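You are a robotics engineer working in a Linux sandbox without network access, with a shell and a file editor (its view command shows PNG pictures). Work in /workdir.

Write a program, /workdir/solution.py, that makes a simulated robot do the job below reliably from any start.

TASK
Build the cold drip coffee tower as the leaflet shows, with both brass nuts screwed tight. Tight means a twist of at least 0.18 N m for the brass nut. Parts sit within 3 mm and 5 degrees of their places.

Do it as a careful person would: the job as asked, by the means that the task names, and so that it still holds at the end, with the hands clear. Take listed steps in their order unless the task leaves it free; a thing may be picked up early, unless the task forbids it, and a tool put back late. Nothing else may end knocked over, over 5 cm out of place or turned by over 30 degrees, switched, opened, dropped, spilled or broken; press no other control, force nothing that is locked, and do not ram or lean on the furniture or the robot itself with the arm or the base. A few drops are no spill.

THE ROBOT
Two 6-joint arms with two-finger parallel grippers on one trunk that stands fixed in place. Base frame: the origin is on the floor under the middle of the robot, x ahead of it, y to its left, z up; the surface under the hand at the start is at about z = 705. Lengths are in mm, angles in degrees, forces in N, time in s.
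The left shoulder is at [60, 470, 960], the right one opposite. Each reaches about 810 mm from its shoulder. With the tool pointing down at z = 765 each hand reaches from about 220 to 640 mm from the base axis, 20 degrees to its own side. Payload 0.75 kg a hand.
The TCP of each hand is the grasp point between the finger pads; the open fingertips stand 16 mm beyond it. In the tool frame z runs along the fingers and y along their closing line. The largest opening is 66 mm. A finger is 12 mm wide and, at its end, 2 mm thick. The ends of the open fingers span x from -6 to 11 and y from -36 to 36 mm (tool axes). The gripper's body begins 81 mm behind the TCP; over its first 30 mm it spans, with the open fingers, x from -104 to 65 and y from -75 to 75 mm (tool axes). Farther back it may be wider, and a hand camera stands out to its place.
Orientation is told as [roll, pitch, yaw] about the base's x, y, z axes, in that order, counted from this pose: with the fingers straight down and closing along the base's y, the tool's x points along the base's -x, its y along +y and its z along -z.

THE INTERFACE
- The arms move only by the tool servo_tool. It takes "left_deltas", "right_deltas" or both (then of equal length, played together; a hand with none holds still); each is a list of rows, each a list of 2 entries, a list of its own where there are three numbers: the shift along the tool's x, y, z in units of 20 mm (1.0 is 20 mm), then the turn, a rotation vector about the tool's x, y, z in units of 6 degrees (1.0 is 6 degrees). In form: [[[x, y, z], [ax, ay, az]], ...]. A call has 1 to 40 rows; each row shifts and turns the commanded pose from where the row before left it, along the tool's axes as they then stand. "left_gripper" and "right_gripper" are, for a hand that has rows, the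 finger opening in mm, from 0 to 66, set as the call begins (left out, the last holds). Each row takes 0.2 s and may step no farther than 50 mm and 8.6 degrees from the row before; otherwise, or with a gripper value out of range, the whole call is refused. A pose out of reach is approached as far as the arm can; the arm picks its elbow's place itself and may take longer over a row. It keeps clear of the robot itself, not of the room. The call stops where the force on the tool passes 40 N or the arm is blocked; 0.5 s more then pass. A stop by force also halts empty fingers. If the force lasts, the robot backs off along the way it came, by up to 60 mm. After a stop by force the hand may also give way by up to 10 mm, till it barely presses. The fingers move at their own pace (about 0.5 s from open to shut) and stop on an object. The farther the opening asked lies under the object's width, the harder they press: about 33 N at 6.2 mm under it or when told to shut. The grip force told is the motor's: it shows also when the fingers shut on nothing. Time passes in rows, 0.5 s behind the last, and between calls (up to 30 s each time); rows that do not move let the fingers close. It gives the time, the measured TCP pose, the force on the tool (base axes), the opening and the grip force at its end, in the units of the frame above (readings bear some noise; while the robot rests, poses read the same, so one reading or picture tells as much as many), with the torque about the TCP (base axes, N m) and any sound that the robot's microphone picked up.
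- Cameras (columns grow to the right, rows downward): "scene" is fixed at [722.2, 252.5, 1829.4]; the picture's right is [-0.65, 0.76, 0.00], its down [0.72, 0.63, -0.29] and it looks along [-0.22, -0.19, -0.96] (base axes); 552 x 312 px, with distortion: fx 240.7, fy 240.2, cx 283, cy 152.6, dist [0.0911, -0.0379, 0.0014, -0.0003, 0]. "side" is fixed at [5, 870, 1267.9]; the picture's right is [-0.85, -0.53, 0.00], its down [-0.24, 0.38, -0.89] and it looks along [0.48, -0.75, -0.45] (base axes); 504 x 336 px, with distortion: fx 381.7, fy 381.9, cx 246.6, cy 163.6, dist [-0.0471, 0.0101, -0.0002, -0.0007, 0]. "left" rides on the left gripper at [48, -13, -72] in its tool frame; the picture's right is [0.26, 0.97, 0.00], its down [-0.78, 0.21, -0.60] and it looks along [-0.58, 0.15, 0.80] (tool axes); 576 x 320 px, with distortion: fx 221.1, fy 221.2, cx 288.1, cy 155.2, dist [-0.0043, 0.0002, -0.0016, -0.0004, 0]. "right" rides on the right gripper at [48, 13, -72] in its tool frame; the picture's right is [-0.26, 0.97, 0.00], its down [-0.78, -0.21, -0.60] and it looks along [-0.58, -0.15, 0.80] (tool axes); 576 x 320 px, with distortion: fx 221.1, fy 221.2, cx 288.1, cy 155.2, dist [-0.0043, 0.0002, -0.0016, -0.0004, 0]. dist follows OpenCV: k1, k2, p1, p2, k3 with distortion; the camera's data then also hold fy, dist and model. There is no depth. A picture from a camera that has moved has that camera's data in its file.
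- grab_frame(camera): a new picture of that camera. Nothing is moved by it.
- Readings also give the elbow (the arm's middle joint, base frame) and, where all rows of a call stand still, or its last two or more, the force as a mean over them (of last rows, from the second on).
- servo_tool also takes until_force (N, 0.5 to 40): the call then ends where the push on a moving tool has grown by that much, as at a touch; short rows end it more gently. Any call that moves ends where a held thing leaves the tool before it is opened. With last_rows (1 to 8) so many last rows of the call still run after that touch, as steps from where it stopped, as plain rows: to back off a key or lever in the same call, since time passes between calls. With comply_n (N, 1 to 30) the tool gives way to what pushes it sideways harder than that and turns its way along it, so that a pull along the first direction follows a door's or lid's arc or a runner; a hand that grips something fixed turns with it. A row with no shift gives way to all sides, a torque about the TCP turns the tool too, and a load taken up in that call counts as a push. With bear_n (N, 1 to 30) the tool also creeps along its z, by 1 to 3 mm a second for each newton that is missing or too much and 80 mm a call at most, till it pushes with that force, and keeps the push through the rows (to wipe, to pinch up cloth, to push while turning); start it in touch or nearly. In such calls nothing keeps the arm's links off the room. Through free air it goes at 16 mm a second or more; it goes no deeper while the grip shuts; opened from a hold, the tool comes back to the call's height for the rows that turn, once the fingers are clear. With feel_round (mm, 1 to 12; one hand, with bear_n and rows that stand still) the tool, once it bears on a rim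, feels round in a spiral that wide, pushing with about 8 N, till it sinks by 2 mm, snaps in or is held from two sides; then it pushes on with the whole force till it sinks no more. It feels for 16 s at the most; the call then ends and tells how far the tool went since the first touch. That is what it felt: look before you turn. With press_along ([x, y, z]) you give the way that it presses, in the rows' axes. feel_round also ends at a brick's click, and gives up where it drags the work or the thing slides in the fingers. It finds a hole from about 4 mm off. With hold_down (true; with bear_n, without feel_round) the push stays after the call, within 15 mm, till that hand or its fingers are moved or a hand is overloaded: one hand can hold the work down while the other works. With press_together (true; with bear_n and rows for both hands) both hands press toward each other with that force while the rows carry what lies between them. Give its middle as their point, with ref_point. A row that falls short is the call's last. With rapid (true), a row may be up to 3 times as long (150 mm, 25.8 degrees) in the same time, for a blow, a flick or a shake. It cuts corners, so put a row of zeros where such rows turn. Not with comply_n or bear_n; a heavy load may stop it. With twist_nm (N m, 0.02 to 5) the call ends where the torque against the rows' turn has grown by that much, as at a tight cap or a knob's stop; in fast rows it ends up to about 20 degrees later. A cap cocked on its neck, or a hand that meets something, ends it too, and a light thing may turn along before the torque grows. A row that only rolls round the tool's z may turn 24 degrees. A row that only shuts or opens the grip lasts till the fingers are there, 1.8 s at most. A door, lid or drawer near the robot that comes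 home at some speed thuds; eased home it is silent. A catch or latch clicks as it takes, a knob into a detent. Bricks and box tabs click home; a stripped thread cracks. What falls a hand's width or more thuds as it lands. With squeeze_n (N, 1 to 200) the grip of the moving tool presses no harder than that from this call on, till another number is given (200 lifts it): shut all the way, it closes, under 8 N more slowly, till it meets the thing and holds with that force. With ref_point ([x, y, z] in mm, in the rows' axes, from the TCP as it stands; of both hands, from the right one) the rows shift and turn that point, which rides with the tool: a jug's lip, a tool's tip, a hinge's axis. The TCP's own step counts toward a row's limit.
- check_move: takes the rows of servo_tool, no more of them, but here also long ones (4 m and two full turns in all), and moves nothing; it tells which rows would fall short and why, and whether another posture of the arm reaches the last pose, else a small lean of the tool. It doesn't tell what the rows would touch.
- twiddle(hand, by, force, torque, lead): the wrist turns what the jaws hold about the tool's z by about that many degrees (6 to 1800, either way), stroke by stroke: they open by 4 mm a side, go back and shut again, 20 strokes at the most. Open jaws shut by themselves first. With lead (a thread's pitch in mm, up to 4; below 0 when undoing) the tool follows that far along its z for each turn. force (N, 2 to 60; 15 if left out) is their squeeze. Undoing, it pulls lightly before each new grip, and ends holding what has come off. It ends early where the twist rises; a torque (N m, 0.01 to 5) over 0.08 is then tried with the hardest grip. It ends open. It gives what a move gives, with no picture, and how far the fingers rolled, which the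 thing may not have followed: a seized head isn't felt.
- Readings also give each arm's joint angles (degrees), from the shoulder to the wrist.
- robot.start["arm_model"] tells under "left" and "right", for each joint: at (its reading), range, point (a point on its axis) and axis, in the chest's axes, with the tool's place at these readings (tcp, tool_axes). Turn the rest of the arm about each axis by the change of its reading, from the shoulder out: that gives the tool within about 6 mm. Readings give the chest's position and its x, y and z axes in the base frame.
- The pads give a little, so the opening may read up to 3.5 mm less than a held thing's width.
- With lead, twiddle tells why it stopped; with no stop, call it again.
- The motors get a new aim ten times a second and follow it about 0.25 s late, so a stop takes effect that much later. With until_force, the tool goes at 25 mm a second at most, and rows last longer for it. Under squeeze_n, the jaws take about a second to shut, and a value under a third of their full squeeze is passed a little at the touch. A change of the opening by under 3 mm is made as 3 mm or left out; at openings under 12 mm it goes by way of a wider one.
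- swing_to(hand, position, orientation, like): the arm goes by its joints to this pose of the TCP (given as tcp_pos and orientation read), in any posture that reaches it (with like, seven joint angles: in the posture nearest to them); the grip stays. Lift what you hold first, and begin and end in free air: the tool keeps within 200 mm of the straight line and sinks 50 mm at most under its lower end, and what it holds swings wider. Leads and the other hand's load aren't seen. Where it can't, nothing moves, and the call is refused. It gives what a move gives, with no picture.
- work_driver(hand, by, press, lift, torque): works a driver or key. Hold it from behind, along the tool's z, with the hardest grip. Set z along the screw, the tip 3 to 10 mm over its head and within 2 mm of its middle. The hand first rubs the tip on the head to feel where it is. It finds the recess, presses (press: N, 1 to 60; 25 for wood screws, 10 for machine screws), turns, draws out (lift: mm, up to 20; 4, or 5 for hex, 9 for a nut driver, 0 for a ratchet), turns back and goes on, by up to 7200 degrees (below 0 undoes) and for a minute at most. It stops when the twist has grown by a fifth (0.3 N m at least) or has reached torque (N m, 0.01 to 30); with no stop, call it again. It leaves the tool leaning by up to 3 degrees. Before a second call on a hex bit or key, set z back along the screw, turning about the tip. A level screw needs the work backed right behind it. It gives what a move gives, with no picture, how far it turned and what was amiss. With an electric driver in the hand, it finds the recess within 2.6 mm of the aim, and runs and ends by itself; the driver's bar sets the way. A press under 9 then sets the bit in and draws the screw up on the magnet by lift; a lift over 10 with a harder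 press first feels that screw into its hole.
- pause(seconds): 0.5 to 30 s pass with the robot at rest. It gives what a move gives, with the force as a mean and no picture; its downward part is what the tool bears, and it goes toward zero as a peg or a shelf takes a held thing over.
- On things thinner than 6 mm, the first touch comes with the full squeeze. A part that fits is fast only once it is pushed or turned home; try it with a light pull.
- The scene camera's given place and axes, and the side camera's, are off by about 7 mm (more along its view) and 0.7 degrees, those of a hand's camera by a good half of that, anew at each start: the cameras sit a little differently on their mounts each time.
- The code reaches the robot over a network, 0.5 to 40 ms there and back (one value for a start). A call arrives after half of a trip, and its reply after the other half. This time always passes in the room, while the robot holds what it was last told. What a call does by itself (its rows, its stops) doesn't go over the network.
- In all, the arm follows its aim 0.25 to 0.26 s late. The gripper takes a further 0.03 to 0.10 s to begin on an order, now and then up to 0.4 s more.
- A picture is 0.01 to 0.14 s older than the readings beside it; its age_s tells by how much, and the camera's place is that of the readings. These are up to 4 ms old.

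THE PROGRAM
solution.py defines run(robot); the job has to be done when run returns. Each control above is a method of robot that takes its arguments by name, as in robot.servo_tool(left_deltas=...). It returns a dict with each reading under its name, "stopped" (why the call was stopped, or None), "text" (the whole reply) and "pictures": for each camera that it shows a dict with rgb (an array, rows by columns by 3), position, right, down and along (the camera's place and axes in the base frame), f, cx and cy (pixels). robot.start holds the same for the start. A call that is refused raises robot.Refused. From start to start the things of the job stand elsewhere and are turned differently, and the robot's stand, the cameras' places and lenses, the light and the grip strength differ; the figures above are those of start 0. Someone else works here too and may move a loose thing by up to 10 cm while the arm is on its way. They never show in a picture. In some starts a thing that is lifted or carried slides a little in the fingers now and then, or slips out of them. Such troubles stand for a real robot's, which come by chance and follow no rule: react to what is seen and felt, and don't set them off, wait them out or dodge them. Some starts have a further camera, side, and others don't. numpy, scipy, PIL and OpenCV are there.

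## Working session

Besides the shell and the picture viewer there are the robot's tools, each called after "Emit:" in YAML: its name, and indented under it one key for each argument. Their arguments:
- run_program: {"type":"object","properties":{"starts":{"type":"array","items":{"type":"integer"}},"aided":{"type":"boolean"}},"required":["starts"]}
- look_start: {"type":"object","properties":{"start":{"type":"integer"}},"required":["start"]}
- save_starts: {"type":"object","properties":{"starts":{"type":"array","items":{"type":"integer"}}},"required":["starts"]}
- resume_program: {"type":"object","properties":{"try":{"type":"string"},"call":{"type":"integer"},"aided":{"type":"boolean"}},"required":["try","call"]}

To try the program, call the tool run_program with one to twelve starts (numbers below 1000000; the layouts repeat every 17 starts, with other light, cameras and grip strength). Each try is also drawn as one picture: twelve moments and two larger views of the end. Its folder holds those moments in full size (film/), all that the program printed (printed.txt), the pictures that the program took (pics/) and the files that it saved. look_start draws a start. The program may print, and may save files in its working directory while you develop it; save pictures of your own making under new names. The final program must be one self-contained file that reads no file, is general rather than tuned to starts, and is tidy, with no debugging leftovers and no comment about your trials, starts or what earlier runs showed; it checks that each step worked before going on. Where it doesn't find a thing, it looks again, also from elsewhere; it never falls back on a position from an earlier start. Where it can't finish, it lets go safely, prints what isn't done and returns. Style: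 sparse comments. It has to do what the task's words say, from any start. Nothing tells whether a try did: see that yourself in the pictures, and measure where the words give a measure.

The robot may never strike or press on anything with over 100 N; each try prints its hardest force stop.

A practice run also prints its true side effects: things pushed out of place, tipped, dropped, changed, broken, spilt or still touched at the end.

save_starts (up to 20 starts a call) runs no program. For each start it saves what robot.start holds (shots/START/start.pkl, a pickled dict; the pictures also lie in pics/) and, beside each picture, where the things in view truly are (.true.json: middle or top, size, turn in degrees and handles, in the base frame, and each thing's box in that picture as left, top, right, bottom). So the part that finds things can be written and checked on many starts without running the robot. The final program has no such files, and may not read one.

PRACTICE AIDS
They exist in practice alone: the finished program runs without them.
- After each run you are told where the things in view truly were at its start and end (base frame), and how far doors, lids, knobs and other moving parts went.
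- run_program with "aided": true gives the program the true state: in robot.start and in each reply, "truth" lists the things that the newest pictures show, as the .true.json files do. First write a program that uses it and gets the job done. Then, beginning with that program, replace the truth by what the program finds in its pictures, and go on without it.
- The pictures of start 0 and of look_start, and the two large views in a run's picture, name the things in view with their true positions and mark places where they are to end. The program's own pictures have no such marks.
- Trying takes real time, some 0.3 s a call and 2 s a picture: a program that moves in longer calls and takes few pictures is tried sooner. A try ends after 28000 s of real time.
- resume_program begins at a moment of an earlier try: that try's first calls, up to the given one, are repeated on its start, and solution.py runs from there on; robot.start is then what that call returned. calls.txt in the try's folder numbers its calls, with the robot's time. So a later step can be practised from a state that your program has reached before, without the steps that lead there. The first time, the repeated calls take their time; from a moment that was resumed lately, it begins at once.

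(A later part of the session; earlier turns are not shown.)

Emit:
run_program:
  starts: [34,35,40,37,38,47,27,29]
  aided: true

```text
start 34: the program ran to its end; ended at 1313 s after 780 calls; force stops 0; side effects: none; picture: runs/028_start34/film.png
truly, at the start (base frame, mm): amber jar middle [630.0, 236.0, 745.0], turned -84.0 degrees; jar strainer middle [486.0, 442.0, 719.0], turned 34.0 degrees; grounds cup middle [365.0, 391.0, 746.0], turned 162.0 degrees; stemmed filter middle [335.0, 285.0, 747.0], turned -166.0 degrees; drip spreader middle [513.0, 351.0, 721.0], turned 73.0 degrees; water tank middle [642.0, 139.0, 742.0], turned 143.0 degrees; needle valve middle [348.0, -260.0, 764.0], turned -88.0 degrees; tank lid middle [329.0, -336.0, 721.0], turned 145.0 degrees; tower shelf middle [594.0, -335.0, 719.0], turned -93.0 degrees; brass sleeve middle [433.0, -248.0, 756.0], turned -88.0 degrees; tower shelf middle [513.0, -330.0, 719.0], turned -88.0 degrees; brass sleeve middle [436.0, -363.0, 756.0], turned -88.0 degrees; brass nut middle [611.0, -189.0, 713.0], turned -128.0 degrees; brass nut middle [392.0, -417.0, 722.0], turned 147.0 degrees; tower parts board middle [475.0, -331.0, 719.0], turned -88.0 degrees; drip tower base middle [522.0, -10.0, 817.0], turned -90.0 degrees
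truly, at the end (base frame, mm): amber jar middle [351.0, -10.0, 757.0], turned -48.0 degrees; jar strainer middle [351.0, -9.0, 789.0], turned 98.0 degrees; grounds cup middle [351.0, -11.0, 836.0], turned 133.0 degrees; stemmed filter middle [351.0, -10.0, 857.0], turned -167.0 degrees; drip spreader middle [351.0, -10.0, 869.0], turned 54.0 degrees; water tank middle [352.0, -10.0, 937.0], turned 115.0 degrees; needle valve middle [352.0, -11.0, 946.0], turned -57.0 degrees; tank lid middle [352.0, -11.0, 975.0], turned 132.0 degrees; tower shelf middle [352.0, -10.0, 909.0], turned -89.0 degrees; brass sleeve middle [350.0, 65.0, 862.0], turned -89.0 degrees; tower shelf middle [351.0, -11.0, 815.0], turned -89.0 degrees; brass sleeve middle [353.0, -85.0, 862.0], turned -71.0 degrees; brass nut middle [353.0, -85.0, 922.0], turned -158.0 degrees; brass nut middle [349.0, 65.0, 922.0], turned 76.0 degrees; teal gym shorts middle [420.0, -683.0, 740.0], its own corners (two of the hem, then the upper outer ends) [[469.0, -694.0, 706.0], [464.0, -577.0, 706.0], [353.0, -564.0, 710.0], [330.0, -712.0, 707.0]], the middle of its top edge [399.0, -606.0, 706.0], 18% lying open; tower parts board middle [475.0, -331.0, 719.0], turned -88.0 degrees
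truly, parts that move: coffee mill crank turns from 0 (shut) to 360 (open) degrees: 0 at the start, 0 to 0 on the way, 0 at the end
1 0.11]
 766     off gate [ 0.85  0.47 -7.46] [-0.24 -0.27  0.  ]
 769     measured 0.66 0.66 320 [0.11 0.11 0.12]
 769     off gate [ 0.17 -0.1   2.08] [-0.17 -0.1   0.  ]
 772     measured 0.63 0.71 270 [0.1  0.11 0.11]
 772     off gate [-0.27 -0.68 -4.82] [ 1.61 -1.22 -0.02]
 772     off seat [-0.2  -0.66  0.97] [ 1.61 -1.22 -0.02]
 776     measured 0.64 0.69 280 [0.11 0.12 0.16]
 776     placed True [ 0.83 -0.04  0.01] [0.1  0.13 0.  ]
== checkpoint 14 call 778 t 1307 cpu 119
DONE 1312.8

start 35: the program ran to its end; ended at 1613 s after 1051 calls; force stops 0; side effects: none; picture: runs/028_start35/film.png
truly, at the start (base frame, mm): amber jar middle [536.0, 46.0, 736.0], turned 78.0 degrees; jar strainer middle [406.0, 375.0, 722.0], turned -144.0 degrees; grounds cup middle [540.0, 251.0, 746.0], turned 167.0 degrees; stemmed filter middle [513.0, 395.0, 743.0], turned -175.0 degrees; drip spreader middle [240.0, 325.0, 721.0], turned 104.0 degrees; water tank middle [384.0, 183.0, 751.0], turned -140.0 degrees; needle valve middle [258.0, -295.0, 764.0], turned -87.0 degrees; tank lid middle [231.0, -393.0, 721.0], turned 9.0 degrees; tower shelf middle [531.0, -446.0, 719.0], turned -88.0 degrees; brass sleeve middle [342.0, -281.0, 756.0], turned -87.0 degrees; tower shelf middle [416.0, -448.0, 719.0], turned -88.0 degrees; brass sleeve middle [348.0, -396.0, 756.0], turned -87.0 degrees; brass nut middle [444.0, -282.0, 722.0], turned 176.0 degrees; brass nut middle [351.0, -478.0, 722.0], turned -129.0 degrees; tower parts board middle [386.0, -364.0, 719.0], turned -87.0 degrees; drip tower base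 middle [422.0, -60.0, 817.0], turned -90.0 degrees
truly, at the end (base frame, mm): amber jar middle [349.0, -23.0, 757.0], turned 107.0 degrees; jar strainer middle [349.0, -23.0, 789.0], turned -172.0 degrees; grounds cup middle [349.0, -24.0, 836.0], turned 152.0 degrees; stemmed filter middle [349.0, -24.0, 857.0], turned -161.0 degrees; drip spreader middle [350.0, -24.0, 869.0], turned -105.0 degrees; water tank middle [350.0, -22.0, 937.0], turned -124.0 degrees; needle valve middle [350.0, -22.0, 946.0], turned -101.0 degrees; tank lid middle [349.0, -22.0, 975.0], turned -99.0 degrees; tower shelf middle [349.0, -23.0, 815.0], turned 88.0 degrees; brass sleeve middle [351.0, 52.0, 862.0], turned -88.0 degrees; tower shelf middle [349.0, -22.0, 909.0], turned -92.0 degrees; brass sleeve middle [347.0, -98.0, 862.0], turned -119.0 degrees; brass nut middle [351.0, 53.0, 922.0], turned -131.0 degrees; brass nut middle [347.0, -97.0, 922.0], turned -33.0 degrees; teal gym shorts middle [320.0, -733.0, 740.0], its own corners (two of the hem, then the upper outer ends) [[369.0, -744.0, 706.0], [364.0, -627.0, 706.0], [253.0, -614.0, 710.0], [230.0, -762.0, 707.0]], the middle of its top edge [299.0, -656.0, 706.0], 18% lying open; tower parts board middle [386.0, -364.0, 719.0], turned -87.0 degrees
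truly, parts that move: coffee mill crank turns from 0 (shut) to 360 (open) degrees: 0 at the start, 0 to 0 on the way, 0 at the end; coffee mill drawer slides from 0 (shut) to 75 (open) mm: 0 at the start, 0 to 0 on the way, 0 at the end
1] [ 1.37 -2.01 -0.03]
1037     measured 0.65 0.67 245 [0.16 0.19 0.13]
1037     off seat [0.39 0.78 2.93] [ 2.05 -2.16 -0.04]
1040     measured 0.6 0.66 245 [0.16 0.18 0.14]
1040     off seat [1.98 0.85 2.01] [ 0.79  0.58 -0.02]
1043     measured 0.66 0.69 235 [0.17 0.18 0.14]
1043     off seat [0.91 1.67 1.44] [-0.54 -0.89  0.02]
1047     measured 0.66 0.65 299 [0.12 0.14 0.16]
1047     placed True [-0.34 -0.1   0.01] [ 0.48 -0.38 -0.  ]
== checkpoint 14 call 1049 t 1606 cpu 155
DONE 1612.8

start 40: the program ran to its end; ended at 1328 s after 773 calls; force stops 0; side effects: none; picture: runs/028_start40/film.png
truly, at the start (base frame, mm): amber jar middle [602.0, 271.0, 736.0], turned -21.0 degrees; jar strainer middle [333.0, 461.0, 722.0], turned 135.0 degrees; grounds cup middle [591.0, 645.0, 732.0], turned 3.0 degrees; stemmed filter middle [260.0, 359.0, 743.0], turned 38.0 degrees; drip spreader middle [295.0, 561.0, 721.0], turned 161.0 degrees; water tank middle [537.0, 406.0, 751.0], turned 119.0 degrees; needle valve middle [321.0, -113.0, 764.0], turned -88.0 degrees; tank lid middle [339.0, -176.0, 721.0], turned -68.0 degrees; tower shelf middle [609.0, -247.0, 719.0], turned 90.0 degrees; brass sleeve middle [405.0, -99.0, 756.0], turned -88.0 degrees; tower shelf middle [486.0, -181.0, 719.0], turned -88.0 degrees; brass sleeve middle [410.0, -214.0, 756.0], turned -88.0 degrees; brass nut middle [542.0, -45.0, 715.0], turned 90.0 degrees; brass nut middle [300.0, -277.0, 722.0], turned -48.0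 degrees; drip tower base middle [472.0, 140.0, 817.0], turned -90.0 degrees; tower parts board middle [448.0, -182.0, 719.0], turned -88.0 degrees
truly, at the end (base frame, mm): amber jar middle [351.0, 62.0, 757.0], turned 28.0 degrees; jar strainer middle [350.0, 62.0, 789.0], turned -165.0 degrees; grounds cup middle [351.0, 63.0, 836.0], turned -123.0 degrees; stemmed filter middle [350.0, 63.0, 857.0], turned -161.0 degrees; drip spreader middle [351.0, 63.0, 869.0], turned 70.0 degrees; water tank middle [350.0, 62.0, 937.0], turned 31.0 degrees; needle valve middle [350.0, 62.0, 946.0], turned -101.0 degrees; tank lid middle [349.0, 62.0, 975.0], turned -99.0 degrees; tower shelf middle [351.0, 62.0, 815.0], turned 89.0 degrees; brass sleeve middle [351.0, 137.0, 862.0], turned -105.0 degrees; tower shelf middle [350.0, 62.0, 909.0], turned -91.0 degrees; brass sleeve middle [349.0, -13.0, 862.0], turned -13.0 degrees; brass nut middle [349.0, -13.0, 922.0], turned -13.0 degrees; brass nut middle [351.0, 137.0, 922.0], turned -88.0 degrees; teal gym shorts middle [370.0, -533.0, 740.0], its own corners (two of the hem, then the upper outer ends) [[419.0, -544.0, 706.0], [414.0, -427.0, 706.0], [303.0, -414.0, 710.0], [280.0, -562.0, 707.0]], the middle of its top edge [349.0, -456.0, 706.0], 18% lying open; glassware board middle [447.0, 455.0, 709.0], turned -90.0 degrees
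truly, parts that move: coffee mill crank turns from 0 (shut) to 360 (open) degrees: 0 at the start, 0 to 0 on the way, -0 at the end
 0.13 0.12]
 759     off gate [-0.3   0.32  3.65] [ 0.   -0.02  0.  ]
 762     measured 0.63 0.63 258 [0.13 0.15 0.12]
 762     off gate [ 0.4   0.61 -3.35] [ 0.58 -1.12 -0.01]
 762     off seat [0.54 0.66 2.68] [ 0.58 -1.12 -0.01]
 765     measured 0.59 0.7 249 [0.13 0.14 0.12]
 765     off seat [0.81 1.39 1.35] [ 0.07 -1.   -0.01]
 769     measured 0.64 0.67 294 [0.11 0.12 0.13]
 769     placed True [-0.65 -0.26 -0.34] [ 0.71 -0.1   0.  ]
== checkpoint 14 call 771 t 1321 cpu 102
DONE 1328.4

start 37: the program ran to its end; ended at 1506 s after 912 calls; force stops 0; side effects: none; picture: runs/028_start37/film.png
truly, at the start (base frame, mm): amber jar middle [423.0, 259.0, 745.0], turned 63.0 degrees; jar strainer middle [385.0, 475.0, 722.0], turned 77.0 degrees; grounds cup middle [247.0, 240.0, 746.0], turned 160.0 degrees; stemmed filter middle [350.0, 396.0, 747.0], turned -66.0 degrees; drip spreader middle [221.0, 352.0, 720.0], turned 122.0 degrees; water tank middle [550.0, 81.0, 742.0], turned 4.0 degrees; needle valve middle [272.0, -200.0, 764.0], turned -90.0 degrees; tank lid middle [221.0, -310.0, 720.0], turned 73.0 degrees; tower shelf middle [522.0, -275.0, 719.0], turned -90.0 degrees; brass sleeve middle [357.0, -190.0, 756.0], turned -90.0 degrees; tower shelf middle [435.0, -275.0, 719.0], turned -90.0 degrees; brass sleeve middle [357.0, -305.0, 756.0], turned -90.0 degrees; brass nut middle [288.0, -388.0, 722.0], turned 47.0 degrees; brass nut middle [370.0, -408.0, 715.0], turned -137.0 degrees; drip tower base middle [422.0, 40.0, 817.0], turned -90.0 degrees; glassware board middle [395.0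, 368.0, 709.0], turned -88.0 degrees
truly, at the end (base frame, mm): amber jar middle [355.0, -18.0, 757.0], turned 58.0 degrees; jar strainer middle [355.0, -18.0, 789.0], turned 116.0 degrees; grounds cup middle [355.0, -17.0, 836.0], turned -80.0 degrees; stemmed filter middle [354.0, -16.0, 857.0], turned -101.0 degrees; drip spreader middle [355.0, -16.0, 869.0], turned -48.0 degrees; water tank middle [357.0, -18.0, 937.0], turned -16.0 degrees; needle valve middle [356.0, -18.0, 946.0], turned -121.0 degrees; tank lid middle [356.0, -17.0, 975.0], turned -51.0 degrees; tower shelf middle [355.0, -17.0, 815.0], turned -96.0 degrees; brass sleeve middle [364.0, 57.0, 862.0], turned -96.0 degrees; tower shelf middle [356.0, -18.0, 909.0], turned -96.0 degrees; brass sleeve middle [347.0, -92.0, 862.0], turned -6.0 degrees; brass nut middle [364.0, 57.0, 922.0], turned 113.0 degrees; brass nut middle [347.0, -92.0, 922.0], turned 6.0 degrees; teal gym shorts middle [320.0, -633.0, 740.0], its own corners (two of the hem, then the upper outer ends) [[369.0, -644.0, 706.0], [364.0, -527.0, 706.0], [253.0, -514.0, 710.0], [230.0, -662.0, 707.0]], the middle of its top edge [299.0, -556.0, 706.0], 18% lying open; coffee mill crank middle [540.0, -687.0, 903.0], turned to 0.0 degrees (shut 0.0, open 360.0)
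truly, parts that move: coffee mill crank turns from 0 (shut) to 360 (open) degrees: 0 at the start, 0 to 0 on the way, 0 at the end
6 0.11]
 898     off gate [-0.28  0.32  3.8 ] [-0.09 -0.11  0.  ]
 901     measured 0.68 0.63 207 [0.17 0.17 0.12]
 901     off gate [-0.12  1.12 -3.08] [ 0.33 -0.7  -0.  ]
 901     off seat [-0.02  1.15  2.93] [ 0.33 -0.7  -0.  ]
 904     measured 0.64 0.67 202 [0.19 0.18 0.12]
 904     off seat [0.86 1.98 1.01] [ 0.22 -1.61 -0.01]
 908     measured 0.67 0.69 276 [0.12 0.14 0.13]
 908     placed True [-0.84 -0.27 -0.59] [ 0.54 -0.24  0.  ]
== checkpoint 14 call 910 t 1499 cpu 134
DONE 1505.8

start 38: the program ran to its end; ended at 895 s after 575 calls; force stops 0; side effects: none; picture: runs/028_start38/film.png
truly, at the start (base frame, mm): amber jar middle [525.0, 240.0, 745.0], turned 107.0 degrees; jar strainer middle [307.0, 481.0, 722.0], turned 101.0 degrees; grounds cup middle [496.0, 377.0, 746.0], turned 59.0 degrees; stemmed filter middle [422.0, 415.0, 747.0], turned -177.0 degrees; drip spreader middle [221.0, 427.0, 720.0], turned 9.0 degrees; water tank middle [400.0, 192.0, 742.0], turned -151.0 degrees; needle valve middle [268.0, -185.0, 764.0], turned -81.0 degrees; tank lid middle [220.0, -252.0, 718.0], turned -167.0 degrees; tower shelf middle [539.0, -185.0, 719.0], turned 124.0 degrees; brass sleeve middle [351.0, -162.0, 756.0], turned -81.0 degrees; tower shelf middle [441.0, -233.0, 719.0], turned -81.0 degrees; brass sleeve middle [369.0, -275.0, 756.0], turned -81.0 degrees; brass nut middle [317.0, -268.0, 722.0], turned 27.0 degrees; brass nut middle [348.0, -411.0, 713.0], turned 178.0 degrees; drip tower base middle [422.0, 40.0, 817.0], turned -90.0 degrees; tower parts board middle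 [404.0, -239.0, 719.0], turned -81.0 degrees
truly, at the end (base frame, mm): amber jar middle [345.0, 3.0, 757.0], turned 161.0 degrees; jar strainer middle [345.0, 3.0, 789.0], turned 165.0 degrees; grounds cup middle [344.0, 3.0, 836.0], turned 103.0 degrees; stemmed filter middle [343.0, 3.0, 857.0], turned -131.0 degrees; drip spreader middle [221.0, 427.0, 720.0], turned 9.0 degrees; water tank middle [400.0, 192.0, 742.0], turned -151.0 degrees; needle valve middle [268.0, -185.0, 764.0], turned -81.0 degrees; tank lid middle [220.0, -252.0, 718.0], turned -167.0 degrees; tower shelf middle [344.0, 3.0, 815.0], turned -91.0 degrees; brass sleeve middle [351.0, -162.0, 756.0], turned -81.0 degrees; tower shelf middle [441.0, -233.0, 719.0], turned -81.0 degrees; brass sleeve middle [369.0, -275.0, 756.0], turned -81.0 degrees; brass nut middle [317.0, -268.0, 722.0], turned 27.0 degrees; brass nut middle [348.0, -411.0, 713.0], turned 178.0 degrees; glassware board middle [397.0, 355.0, 709.0], turned -90.0 degrees; teal gym shorts middle [320.0, -633.0, 740.0], its own corners (two of the hem, then the upper outer ends) [[369.0, -644.0, 706.0], [364.0, -527.0, 706.0], [253.0, -514.0, 710.0], [230.0, -662.0, 707.0]], the middle of its top edge [299.0, -556.0, 706.0], 18% lying open
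truly, parts that move: coffee mill drawer slides from 0 (shut) to 75 (open) mm: 0 at the start, 0 to 0 on the way, 0 at the end; coffee mill crank turns from 0 (shut) to 360 (open) degrees: 0 at the start, 0 to 0 on the way, 0 at the end
lot)
    ~~~~~~~~^^^^^^
  File "solution.py", line 1809, in lay
    arm = next((arm for arm in self.arms if arm.held is not None), None) or self.fetch(slot)
                                                                            ~~~~~~~~~~^^^^^^
  File "solution.py", line 1804, in fetch
    self.pick(arm, part, G)
    ~~~~~~~~~^^^^^^^^^^^^^^
  File "solution.py", line 1582, in pick
    raise Trouble(f"the fingers missed the {part.kind}")
<run_path>.Trouble: the fingers missed the spreader

start 47: the program ran to its end; ended at 1297 s after 770 calls; force stops 0; side effects: none; picture: runs/028_start47/film.png
truly, at the start (base frame, mm): amber jar middle [489.0, 206.0, 736.0], turned -84.0 degrees; jar strainer middle [397.0, 412.0, 722.0], turned -42.0 degrees; grounds cup middle [506.0, 388.0, 746.0], turned -3.0 degrees; stemmed filter middle [299.0, 346.0, 747.0], turned 104.0 degrees; drip spreader middle [226.0, 241.0, 720.0], turned 139.0 degrees; water tank middle [409.0, 305.0, 751.0], turned -86.0 degrees; needle valve middle [269.0, -202.0, 764.0], turned -90.0 degrees; tank lid middle [221.0, -361.0, 721.0], turned -33.0 degrees; tower shelf middle [519.0, -277.0, 719.0], turned -90.0 degrees; brass sleeve middle [354.0, -192.0, 756.0], turned -90.0 degrees; tower shelf middle [432.0, -277.0, 719.0], turned -90.0 degrees; brass sleeve middle [354.0, -307.0, 756.0], turned -90.0 degrees; brass nut middle [305.0, -408.0, 717.0], turned -46.0 degrees; brass nut middle [354.0, -364.0, 722.0], turned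 -90.0 degrees; drip tower base middle [422.0, 40.0, 817.0], turned -90.0 degrees; glassware board middle [395.0, 364.0, 709.0], turned -86.0 degrees
truly, at the end (base frame, mm): amber jar middle [346.0, -10.0, 757.0], turned -88.0 degrees; jar strainer middle [346.0, -10.0, 789.0], turned 17.0 degrees; grounds cup middle [346.0, -10.0, 836.0], turned 40.0 degrees; stemmed filter middle [346.0, -10.0, 857.0], turned 176.0 degrees; drip spreader middle [346.0, -10.0, 869.0], turned -52.0 degrees; water tank middle [345.0, -10.0, 937.0], turned -150.0 degrees; needle valve middle [345.0, -10.0, 946.0], turned -164.0 degrees; tank lid middle [345.0, -10.0, 975.0], turned -168.0 degrees; tower shelf middle [346.0, -10.0, 815.0], turned -92.0 degrees; brass sleeve middle [347.0, 66.0, 862.0], turned -93.0 degrees; tower shelf middle [346.0, -10.0, 909.0], turned -91.0 degrees; brass sleeve middle [344.0, -85.0, 862.0], turned -2.0 degrees; brass nut middle [343.0, -84.0, 922.0], turned 93.0 degrees; brass nut middle [348.0, 65.0, 922.0], turned -7.0 degrees; teal gym shorts middle [320.0, -633.0, 740.0], its own corners (two of the hem, then the upper outer ends) [[369.0, -644.0, 706.0], [364.0, -527.0, 706.0], [253.0, -514.0, 710.0], [230.0, -662.0, 707.0]], the middle of its top edge [299.0, -556.0, 706.0], 18% lying open; coffee mill crank middle [540.0, -687.0, 903.0], turned to 0.0 degrees (shut 0.0, open 360.0)
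truly, parts that move: coffee mill crank turns from 0 (shut) to 360 (open) degrees: 0 at the start, 0 to 0 on the way, 0 at the end
7 0.1 ]
 756     off gate [-1.1  -0.78  3.09] [-0.09 -0.59  0.  ]
 759     measured 0.66 0.69 233 [0.16 0.19 0.11]
 759     off gate [-0.29  1.02 -4.13] [ 0.69 -1.37 -0.  ]
 759     off seat [-0.18  1.07  1.64] [ 0.69 -1.37 -0.  ]
 762     measured 0.61 0.68 216 [0.18 0.22 0.12]
 762     off seat [0.33 1.95 0.51] [ 0.79 -1.44 -0.01]
 766     measured 0.64 0.61 273 [0.12 0.15 0.13]
 766     placed True [-0.38 -0.73  0.05] [-1.25  0.92 -0.  ]
== checkpoint 14 call 768 t 1291 cpu 120
DONE 1297.2

start 27: the program ran to its end; ended at 1342 s after 801 calls; force stops 0; side effects: none; picture: runs/028_start27/film.png
truly, at the start (base frame, mm): amber jar middle [645.0, 175.0, 736.0], turned 74.0 degrees; jar strainer middle [507.0, 522.0, 722.0], turned 18.0 degrees; grounds cup middle [625.0, 592.0, 732.0], turned 1.0 degrees; stemmed filter middle [309.0, 376.0, 743.0], turned 33.0 degrees; drip spreader middle [417.0, 533.0, 720.0], turned -71.0 degrees; water tank middle [495.0, 245.0, 742.0], turned -173.0 degrees; needle valve middle [372.0, -150.0, 764.0], turned -90.0 degrees; tank lid middle [337.0, -202.0, 721.0], turned -173.0 degrees; tower shelf middle [665.0, -280.0, 719.0], turned -118.0 degrees; brass sleeve middle [457.0, -140.0, 756.0], turned -90.0 degrees; tower shelf middle [535.0, -225.0, 719.0], turned -90.0 degrees; brass sleeve middle [457.0, -255.0, 756.0], turned -90.0 degrees; brass nut middle [316.0, -125.0, 715.0], turned -29.0 degrees; brass nut middle [379.0, -320.0, 722.0], turned -2.0 degrees; drip tower base middle [522.0, 90.0, 817.0], turned -90.0 degrees; glassware board middle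 [497.0, 405.0, 709.0], turned -90.0 degrees
truly, at the end (base frame, mm): amber jar middle [363.0, 13.0, 757.0], turned 90.0 degrees; jar strainer middle [364.0, 13.0, 789.0], turned 47.0 degrees; grounds cup middle [363.0, 14.0, 836.0], turned -125.0 degrees; stemmed filter middle [363.0, 15.0, 857.0], turned -176.0 degrees; drip spreader middle [363.0, 14.0, 869.0], turned -58.0 degrees; water tank middle [364.0, 13.0, 937.0], turned 125.0 degrees; needle valve middle [364.0, 13.0, 946.0], turned -91.0 degrees; tank lid middle [365.0, 13.0, 975.0], turned 160.0 degrees; tower shelf middle [363.0, 13.0, 815.0], turned -91.0 degrees; brass sleeve middle [362.0, -62.0, 862.0], turned -98.0 degrees; tower shelf middle [363.0, 13.0, 909.0], turned -91.0 degrees; brass sleeve middle [364.0, 87.0, 862.0], turned -32.0 degrees; brass nut middle [362.0, -62.0, 922.0], turned -49.0 degrees; brass nut middle [364.0, 88.0, 922.0], turned -75.0 degrees; teal gym shorts middle [420.0, -583.0, 740.0], its own corners (two of the hem, then the upper outer ends) [[469.0, -594.0, 706.0], [464.0, -477.0, 706.0], [353.0, -464.0, 710.0], [330.0, -612.0, 707.0]], the middle of its top edge [399.0, -506.0, 706.0], 18% lying open; glassware board middle [497.0, 405.0, 709.0], turned -90.0 degrees
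truly, parts that move: coffee mill crank turns from 0 (shut) to 360 (open) degrees: 0 at the start, 0 to 0 on the way, 0 at the end
0.13]
 787     off gate [-0.41 -0.51 -8.62] [-0.11 -1.01  0.01]
 790     measured 0.66 0.6 291 [0.12 0.12 0.14]
 790     off gate [ 2.4   0.75 -0.14] [-0.49  0.17  0.  ]
 793     measured 0.68 0.69 237 [0.14 0.14 0.14]
 793     off gate [ 0.68 -0.1  -6.01] [ 1.36 -0.88 -0.02]
 793     off seat [ 0.78 -0.07  0.06] [ 1.36 -0.88 -0.02]
 797     measured 0.68 0.74 272 [0.1  0.12 0.16]
 797     placed True [ 0.23 -0.04 -0.15] [ 0.64 -0.2  -0.  ]
== checkpoint 14 call 799 t 1336 cpu 116
DONE 1342.3

start 29: the program ran to its end; ended at 1362 s after 818 calls; force stops 0; side effects: none; picture: runs/028_start29/film.png
truly, at the start (base frame, mm): amber jar middle [529.0, 337.0, 745.0], turned 40.0 degrees; jar strainer middle [425.0, 561.0, 722.0], turned 177.0 degrees; grounds cup middle [503.0, 431.0, 746.0], turned 25.0 degrees; stemmed filter middle [256.0, 405.0, 747.0], turned -142.0 degrees; drip spreader middle [251.0, 543.0, 721.0], turned 18.0 degrees; water tank middle [383.0, 371.0, 751.0], turned 62.0 degrees; needle valve middle [272.0, -100.0, 764.0], turned -90.0 degrees; tank lid middle [213.0, -74.0, 718.0], turned -150.0 degrees; tower shelf middle [540.0, -232.0, 719.0], turned 71.0 degrees; brass sleeve middle [357.0, -90.0, 756.0], turned -90.0 degrees; tower shelf middle [419.0, -230.0, 719.0], turned 89.0 degrees; brass sleeve middle [357.0, -205.0, 756.0], turned -90.0 degrees; brass nut middle [241.0, -208.0, 722.0], turned -49.0 degrees; brass nut middle [261.0, -262.0, 722.0], turned -18.0 degrees; tower parts board middle [397.0, -175.0, 719.0], turned -90.0 degrees; drip tower base middle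 [422.0, 140.0, 817.0], turned -90.0 degrees
truly, at the end (base frame, mm): amber jar middle [344.0, 66.0, 757.0], turned 84.0 degrees; jar strainer middle [345.0, 65.0, 789.0], turned -148.0 degrees; grounds cup middle [345.0, 65.0, 836.0], turned 69.0 degrees; stemmed filter middle [346.0, 65.0, 857.0], turned -29.0 degrees; drip spreader middle [345.0, 65.0, 869.0], turned -123.0 degrees; water tank middle [383.0, 371.0, 751.0], turned 62.0 degrees; needle valve middle [272.0, -100.0, 764.0], turned -90.0 degrees; tank lid middle [213.0, -74.0, 718.0], turned -150.0 degrees; tower shelf middle [344.0, 67.0, 909.0], turned 91.0 degrees; brass sleeve middle [344.0, 141.0, 862.0], turned -105.0 degrees; tower shelf middle [344.0, 66.0, 815.0], turned 90.0 degrees; brass sleeve middle [345.0, -8.0, 862.0], turned -90.0 degrees; brass nut middle [344.0, 141.0, 922.0], turned -140.0 degrees; brass nut middle [208.0, -276.0, 713.0], turned -113.0 degrees; teal gym shorts middle [320.0, -533.0, 740.0], its own corners (two of the hem, then the upper outer ends) [[369.0, -544.0, 706.0], [364.0, -427.0, 706.0], [253.0, -414.0, 710.0], [230.0, -562.0, 707.0]], the middle of its top edge [299.0, -456.0, 706.0], 18% lying open; coffee mill crank middle [540.0, -587.0, 903.0], turned to 0.0 degrees (shut 0.0, open 360.0)
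truly, parts that move: coffee mill crank turns from 0 (shut) to 360 (open) degrees: 0 at the start, 0 to 0 on the way, 0 at the end; coffee mill drawer slides from 0 (shut) to 75 (open) mm: 0 at the start, 0 to 0 on the way, 0 at the end
st
    return step(*args)
  File "solution.py", line 1826, in install
    self.lay(slot)
    ~~~~~~~~^^^^^^
  File "solution.py", line 1809, in lay
    arm = next((arm for arm in self.arms if arm.held is not None), None) or self.fetch(slot)
                                                                            ~~~~~~~~~~^^^^^^
  File "solution.py", line 1802, in fetch
    raise Trouble(f"no grasp takes the {slot.kind} to the tower")
<run_path>.Trouble: no grasp takes the nut to the tower
```

```bash
cd /workdir; ls -d runs/028* runs/029* 2>/dev/null; for d in runs/028_*; do echo "=== $d"; grep -E "TROUBLE|STOP|SOUND|seek|again|resight|lost|astray" $d/printed.txt | sed 's/np.float64//g; s/array//g' | cut -c1-210; done
```

```text
runs/028_start27
runs/028_start29
runs/028_start34
runs/028_start35
runs/028_start37
runs/028_start38
runs/028_start40
runs/028_start47
=== runs/028_start27
  57   seek [('cup', ([624., 591., 733.]), 89, (1.22)), ('jar', ([643., 174., 736.]), 0, (1.36)), ('valve', ([ 371., -150.,  763.]), 0, (1.49))]
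  73   again [('cup', ([624., 592., 731.]), 89, (1.44)), ('jar', ([643., 175., 736.]), 0, (1.6))]
=== runs/028_start29
  57   seek [('sleeve', ([354., -93., 756.]), 0, (1.44)), ('valve', ([ 269., -102.,  764.]), 0, (1.49))]
!! TROUBLE call 246 t 469: the filter does not come down to its seat @ install > lay > lower
 257   resight 0.61 [-0.76  0.96 -0.51] -0.23 [(0.66), (0.0), (0.47), (0.57), (0.56)]
!! TROUBLE call 325 t 576: the spreader does not come down to its seat @ install > lay > lower
 336   resight 0.62 [ 0.29  1.12 -0.65] -0.98 [(0.64), (0.38), (0.54), (0.59), (0.6), (0.43)]
  STOP 465 stopped in row 6 (right hand): the held thing left the tool; the commanded pose is now the measured one |  [-0.1, -0.1, 959.9] chest axes: [[1.0, 0.0, 0.0], [0.0, 1.0, 0.0], [0.0, 0.0, 1.0]] heard: t
!! TROUBLE call 466 t 803: the right arm was stopped: stopped in row 6 (right hand): the held thing left the tool; the commanded pose is now the measured one @ install > lay > bring > travel > follow > send > p
 469   lost from the hand nut 0.0 [ 266.14 -251.76  845.31]
 480   seek []
 534   seek [('nut', ([ 205., -278.,  714.]), 178, (1.11))]
 543   again [('nut', ([ 205., -278.,  712.]), 177, (1.19))]
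!! TROUBLE call 543 t 936: the nut is nowhere to be seen @ recover > find_again
 556   seek [('nut', ([ 205., -278.,  714.]), 175, (0.93))]
 565   again [('nut', ([ 205., -277.,  712.]), 177, (0.98))]
 619   seek [('nut', ([ 205., -278.,  712.]), 177, (1.06))]
 628   again [('nut', ([ 205., -278.,  712.]), 179, (1.22))]
!! TROUBLE call 757 t 1284: no grasp takes the nut to the tower @ install > lay > fetch
 770   resight 0.67 [-0.43  0.43 -0.04] 0.06 [(0.62), (0.0), (0.46), (0.59), (0.66), (0.42), (0.63), (0.0), (0.0), (0.72), (0.73)]
!! TROUBLE call 770 t 1299: no grasp takes the nut to the tower @ install > lay > fetch
 782   resight 0.69 [-0.1   0.07 -0.02] -0.01 [(0.65), (0.0), (0.39), (0.58), (0.69), (0.38), (0.64), (0.38), (0.43), (0.74), (0.76)]
!! TROUBLE call 782 t 1314: no grasp takes the nut to the tower @ install > lay > fetch
 794   resight 0.7 [ 0.15 -0.06 -0.17] -0.06 [(0.63), (0.0), (0.44), (0.62), (0.7), (0.38), (0.61), (0.0), (0.58), (0.74), (0.77)]
!! TROUBLE call 794 t 1330: no grasp takes the nut to the tower @ install > lay > fetch
 806   resight 0.71 [ 0.15 -0.11 -0.07] 0.1 [(0.64), (0.0), (0.43), (0.63), (0.67), (0.38), (0.62), (0.34), (0.52), (0.75), (0.78)]
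!! TROUBLE call 806 t 1346: no grasp takes the nut to the tower @ install > lay > fetch
 818   resight 0.7 [ 0.48 -0.2  -0.33] -0.02 [(0.66), (0.0), (0.4), (0.58), (0.68), (0.36), (0.61), (0.45), (0.54), (0.75), (0.76)]
!! TROUBLE call 818 t 1362: no grasp takes the nut to the tower @ install > lay > fetch
=== runs/028_start34
  58   seek [('sleeve', ([ 432., -249.,  755.]), 0, (1.5)), ('sleeve', ([ 435., -364.,  755.]), 0, (1.48)), ('valve', ([ 348., -261.,  763.]), 0, (1.43))]
!! TROUBLE call 280 t 517: the spreader does not come down to its seat @ install > lay > lower
 291   resight 0.55 [-0.46  0.61 -0.58] -0.7 [(0.57), (0.48), (0.45), (0.57), (0.47), (0.43)]
=== runs/028_start35
  56   seek [('valve', ([ 251., -295.,  763.]), 0, (1.5))]
!! TROUBLE call 188 t 383: the cup is not where it was @ install > lay > fetch > pick
 201   seek [('cup', ([478., 303., 746.]), 0, (1.65))]
!! TROUBLE call 319 t 575: the spreader does not come down to its seat @ install > lay > lower
 330   resight 0.62 [ 0.8  -0.58 -0.08] 1.15 [(0.65), (0.32), (0.45), (0.66), (0.52), (0.45)]
!! TROUBLE call 367 t 637: the spreader does not come down to its seat @ install > lay > lower
 378   resight 0.67 [0.97 0.07 0.34] 0.32 [(0.69), (0.0), (0.47), (0.71), (0.56), (0.39)]
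!! TROUBLE call 416 t 689: the spreader does not come down to its seat @ install > lay > lower
 427   resight 0.66 [ 0.75 -0.11  0.41] 0.21 [(0.69), (0.0), (0.52), (0.68), (0.57), (0.37)]
!! TROUBLE call 462 t 739: the spreader does not come down to its seat @ install > lay > lower
 473   resight 0.66 [-0.94  0.47  0.07] -0.26 [(0.67), (0.28), (0.51), (0.7), (0.58), (0.42)]
!! TROUBLE call 513 t 796: the spreader does not come down to its seat @ install > lay > lower
 524   resight 0.64 [0.9  1.36 0.21] -0.59 [(0.71), (0.37), (0.45), (0.66), (0.49), (0.43)]
=== runs/028_start37
  57   seek [('tank', ([549.,  85., 743.]), 0, (1.42)), ('lid', ([ 222., -308.,  720.]), 23, (1.41)), ('valve', ([ 272., -198.,  764.]), 0, (1.48))]
!! TROUBLE call 384 t 720: the nut is not where it was @ install > lay > fetch > pick
 397   seek [('nut', ([ 373., -358.,  722.]), 0, (1.4))]
 406   again [('nut', ([ 373., -358.,  722.]), 0, (1.76))]
  STOP 528 stopped in row 3 (left hand): the held thing left the tool; the commanded pose is now the measured one | hest position: [-0.1, 0.1, 960.0] chest axes: [[1.0, 0.0, 0.0], [0.0, 1.0, 0.0], [0.0, 0.0, 1.
!! TROUBLE call 529 t 946: the left arm was stopped: stopped in row 3 (left hand): the held thing left the tool; the commanded pose is now the measured one @ install > screw > stroke > roll > play
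 542   resight 0.67 [11.37 -2.64 -0.51] -6.59 [(0.62), (0.3), (0.63), (0.64), (0.63), (0.35), (0.62), (0.65), (0.56), (0.7), (0.69)]
!! TROUBLE call 721 t 1251: the tank does not come down to its seat @ install > lay > lower
 734   resight 0.65 [ 1.05 -0.16 -0.77] 0.34 [(0.66), (0.56), (0.63), (0.66), (0.75), (0.36), (0.58), (0.69), (0.59), (0.61), (0.43), (0.7)]
!! TROUBLE call 858 t 1430: the lid does not come down to its seat @ install > lay > lower
 871   resight 0.62 [ 2.14 -0.47 -1.76] 0.45 [(0.64), (0.5), (0.62), (0.58), (0.73), (0.0), (0.69), (0.64), (0.6), (0.67), (0.65), (0.36), (0.58), (0.38)]
=== runs/028_start38
  57   seek [('sleeve', ([ 351., -163.,  755.]), 0, (1.46)), ('valve', ([ 269., -187.,  763.]), 0, (1.48))]
!! TROUBLE call 151 t 302: the strainer does not come down to its seat @ install > lay > lower
 165   resight 0.63 [-0.85  0.06 -0.33] -0.11 [(0.68), (0.45)]
!! TROUBLE call 196 t 364: the strainer does not come down to its seat @ install > lay > lower
 209   resight 0.62 [ 0.15  0.58 -0.53] -0.33 [(0.65), (0.52)]
!! TROUBLE call 251 t 430: the strainer does not come down to its seat @ install > lay > lower
 264   resight 0.63 [-0.89  0.55 -0.52] -0.25 [(0.66), (0.52)]
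!! TROUBLE call 293 t 479: the strainer does not come down to its seat @ install > lay > lower
 306   resight 0.64 [ 0.13  1.6  -0.42] -0.39 [(0.68), (0.48)]
!! TROUBLE call 450 t 742: the fingers missed the spreader @ install > lay > fetch > pick
 463   seek [('spreader', ([221., 426., 720.]), 21, (1.84))]
 464     astray
!! TROUBLE call 475 t 773: the fingers missed the spreader @ install > lay > fetch > pick
 488   seek [('spreader', ([221., 426., 720.]), 21, (1.81))]
 489     astray
!! TROUBLE call 500 t 803: the fingers missed the spreader @ install > lay > fetch > pick
 513   seek [('spreader', ([221., 425., 719.]), 21, (1.82))]
 514     astray
!! TROUBLE call 525 t 834: the fingers missed the spreader @ install > lay > fetch > pick
 538   seek [('spreader', ([221., 426., 720.]), 21, (1.82))]
 539     astray
!! TROUBLE call 550 t 865: the fingers missed the spreader @ install > lay > fetch > pick
 563   seek [('spreader', ([221., 426., 720.]), 21, (1.86))]
 564     astray
!! TROUBLE call 575 t 895: the fingers missed the spreader @ install > lay > fetch > pick
=== runs/028_start40
  56   seek [('cup', ([582., 650., 731.]), 90, (1.25)), ('filter', ([253., 361., 743.]), 18, (1.49)), ('valve', ([ 318., -109.,  763.]), 0, (1.45))]
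  65   again [('cup', ([582., 650., 731.]), 90, (1.52))]
=== runs/028_start47
  57   seek [('valve', ([ 274., -203.,  764.]), 0, (1.49)), ('nut', ([ 310., -409.,  717.]), 42, (1.38))]
  66   again [('nut', ([ 310., -408.,  718.]), 43, (1.44))]
```

View /workdir/runs/028_start34/film.png

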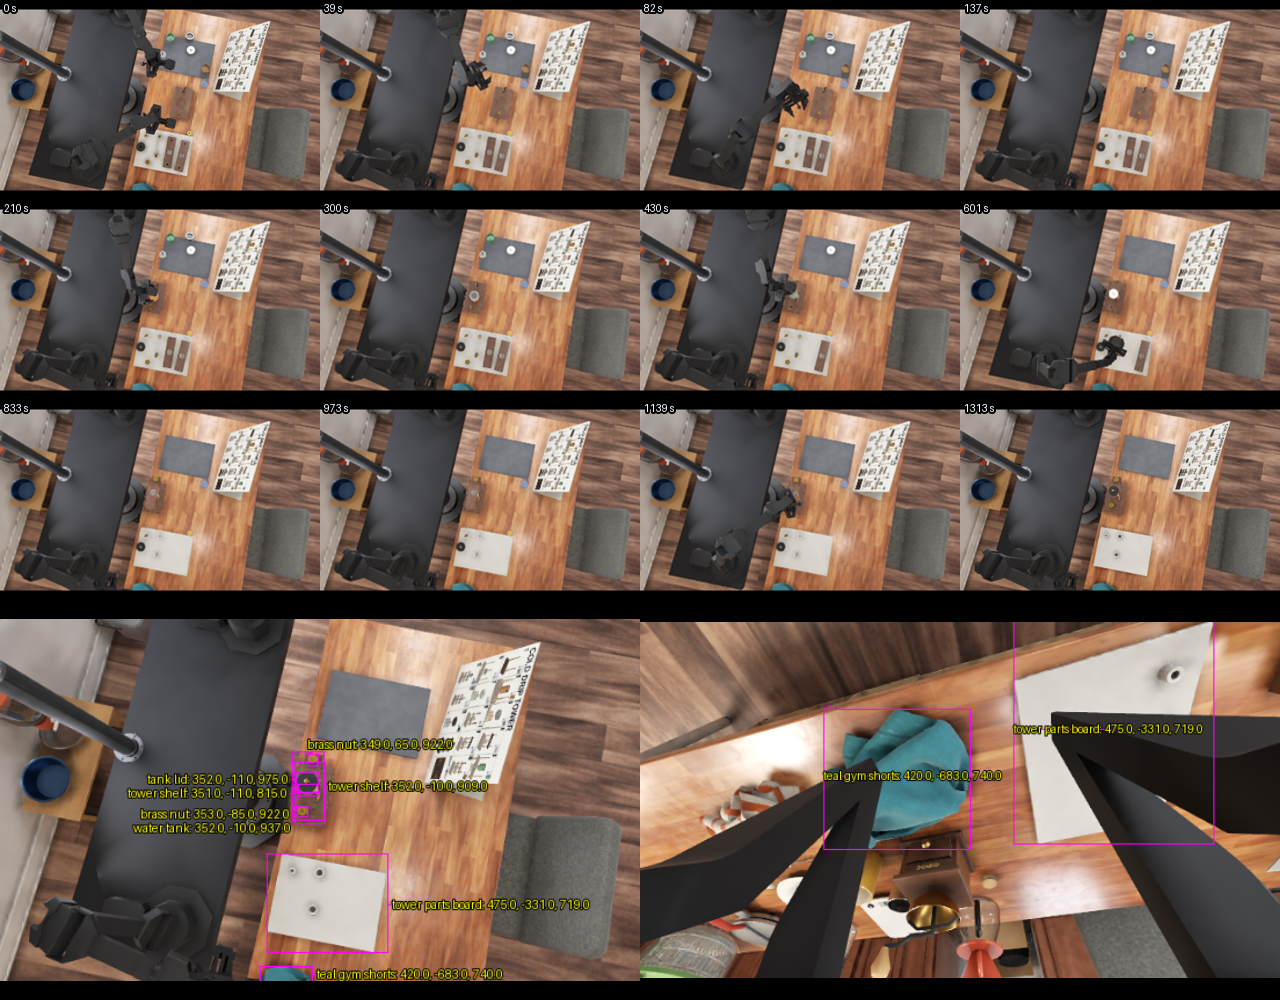

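```bash
cd /workdir; grep -B34 "TROUBLE call 319" runs/028_start35/printed.txt | grep -v sink | cut -c1-120; echo; grep -B22 "TROUBLE call 151" runs/028_start38/printed.txt | grep -v sink| cut -c1-120; echo; grep -B18 "TROUBLE call 246" runs/028_start29/printed.txt | grep -v sink| cut -c1-120;  echo; grep -B16 "TROUBLE call 721" runs/028_start37/printed.txt | grep -v sink| cut -c1-120
```

```text
 268   spreader plan 13.62 left [233.41 325.74 721.82] 0.0 [ 1.37  0.79 23.35] 28.0
 272     refit spreader [-0.13 -0.04 -0.54] 0.71 142
 274     at grasp [ 0.23  0.06 -0.62]
 275     opening 53.0
 281     measured 0.71 0.69 269 [0.17 0.12 0.13]
 287     measured 0.73 0.67 260 [0.19 0.11 0.14]
 287     off gate [1.1  0.35 5.2 ] [-0.37  0.11  0.  ]
 292     measured 0.74 0.66 260 [0.18 0.11 0.13]
 292     off gate [-0.08 -0.85  7.9 ] [-0.19  0.04  0.  ]
 295     measured 0.73 0.56 258 [0.19 0.13 0.15]
 295     off gate [-0.36 -0.55 -7.09] [-0.68 -0.04  0.  ]
 298     measured 0.72 0.63 244 [0.19 0.12 0.14]
 298     off gate [-0.14  0.68  2.36] [ 0.57  0.15 -0.  ]
 301     measured 0.71 0.75 190 [0.19 0.13 0.13]
 301     off gate [-0.32  0.38 -3.68] [ 0.17  0.1  -0.  ]
 301     off seat [-0.31  0.39  2.69] [ 0.17  0.1  -0.  ]
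 304     measured 0.7 0.67 188 [0.2  0.14 0.14]
 304     off seat [ 0.14 -0.1   2.64] [-0.07 -0.07  0.  ]
 307     measured 0.7 0.74 191 [0.2  0.12 0.13]
 307     off seat [ 0.51 -0.32  2.32] [-0.03 -0.4   0.  ]
 310     measured 0.69 0.6 186 [0.21 0.14 0.15]
 310     off seat [ 0.83 -0.37  1.94] [-0.07 -0.2   0.  ]
 313     measured 0.68 0.77 183 [0.2  0.12 0.13]
 313     off seat [-0.09  0.27  2.31] [-1.32 -0.11  0.02]
 316     measured 0.65 0.67 192 [0.2  0.13 0.14]
 316     off seat [ 0.68 -0.56  2.95] [-0.73 -0.1   0.01]
 319     measured 0.62 0.63 235 [0.19 0.13 0.13]
!! TROUBLE call 319 t 575: the spreader does not come down to its seat @ install > lay > lower

 117     opening 56.9
 124     measured 0.74 0.7 406 [0.17 0.09 0.09]
 130     measured 0.73 0.72 411 [0.17 0.09 0.08]
 130     off gate [-0.42 -0.42  6.83] [-0.19 -0.25  0.  ]
 133     measured 0.77 0.8 354 [0.17 0.09 0.09]
 133     off gate [-0.04 -0.57 -4.51] [-0.19 -0.64  0.  ]
 133     off seat [-0.01 -0.57  2.9 ] [-0.19 -0.64  0.  ]
 136     measured 0.77 0.79 355 [0.17 0.09 0.09]
 136     off seat [ 0.04 -0.62  2.82] [-0.2  -0.68  0.  ]
 139     measured 0.77 0.8 354 [0.17 0.09 0.09]
 139     off seat [ 0.13 -0.59  2.73] [-0.2  -0.79  0.  ]
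 142     measured 0.77 0.79 357 [0.17 0.09 0.08]
 142     off seat [ 0.26 -0.61  2.66] [-0.14 -1.01  0.  ]
 145     measured 0.74 0.81 357 [0.17 0.09 0.09]
 145     off seat [ 0.65 -0.59  3.45] [ 0.18  0.25 -0.  ]
 148     measured 0.77 0.8 354 [0.17 0.09 0.09]
 148     off seat [ 0.11 -0.6   3.13] [-0.07 -0.04  0.  ]
 151     measured 0.76 0.8 352 [0.17 0.09 0.09]
!! TROUBLE call 151 t 302: the strainer does not come down to its seat @ install > lay > lower

 222     measured 0.73 0.71 286 [0.12 0.07 0.12]
 225     measured 0.75 0.7 273 [0.12 0.07 0.12]
 225     off gate [ 0.09 -0.39  5.5 ] [ 0.15  0.29 -0.  ]
 228     measured 0.73 0.71 211 [0.13 0.07 0.13]
 228     off gate [ 0.29 -0.73 -7.49] [ 0.01  0.13 -0.  ]
 228     off seat [ 0.44 -0.68 37.5 ] [ 0.01  0.13 -0.  ]
 231     measured 0.73 0.63 46 [0.76 0.49 0.27]
 231     off seat [-0.01 -0.84  1.55] [-0.18 -0.56 -0.  ]
 234     measured 0.73 0.61 48 [0.8  0.4  0.28]
 234     off seat [ 0.54 -1.18  1.58] [-0.29 -0.87  0.  ]
 237     measured 0.73 0.62 46 [0.83 0.46 0.31]
 237     off seat [ 0.97 -1.26  1.76] [-0.22 -1.15 -0.  ]
 240     measured 0.65 0.59 55 [0.7  0.37 0.22]
 240     off seat [ 1.35 -1.27  2.17] [-0.59  0.5   0.01]
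 243     measured 0.65 0.58 52 [0.77 0.35 0.2 ]
 243     off seat [ 0.58 -2.4   1.93] [-1.29  1.39  0.02]
 246     measured 0.66 0.65 50 [0.65 0.36 0.16]
!! TROUBLE call 246 t 469: the filter does not come down to its seat @ install > lay > lower

 700     off gate [ 1.07 -1.28 -0.92] [-0.31 -0.37  0.01]
 700     stir (2, 3)
 703     measured 0.73 0.73 338 [0.14 0.12 0.06]
 703     off gate [-0.85 -0.76 -7.56] [-0.56  0.1   0.01]
 703     off seat [-0.64 -0.63  6.62] [-0.56  0.1   0.01]
 706     measured 0.72 0.73 346 [0.15 0.12 0.06]
 706     off seat [-0.4  -1.15  1.92] [-0.89 -0.28  0.02]
 709     measured 0.72 0.76 344 [0.14 0.12 0.06]
 709     off seat [-0.44 -1.22  1.87] [-0.29  0.12  0.  ]
 712     measured 0.72 0.76 341 [0.14 0.12 0.06]
 712     off seat [-0.44 -1.27  1.85] [ 0.09  0.38 -0.  ]
 715     measured 0.72 0.73 342 [0.14 0.11 0.06]
 715     off seat [-0.36 -1.33  2.1 ] [ 0.7   0.52 -0.02]
 718     measured 0.73 0.77 338 [0.14 0.12 0.05]
 718     off seat [-0.55 -1.12  2.4 ] [ 1.24  0.98 -0.03]
 721     measured 0.72 0.76 339 [0.13 0.1  0.05]
!! TROUBLE call 721 t 1251: the tank does not come down to its seat @ install > lay > lower
```

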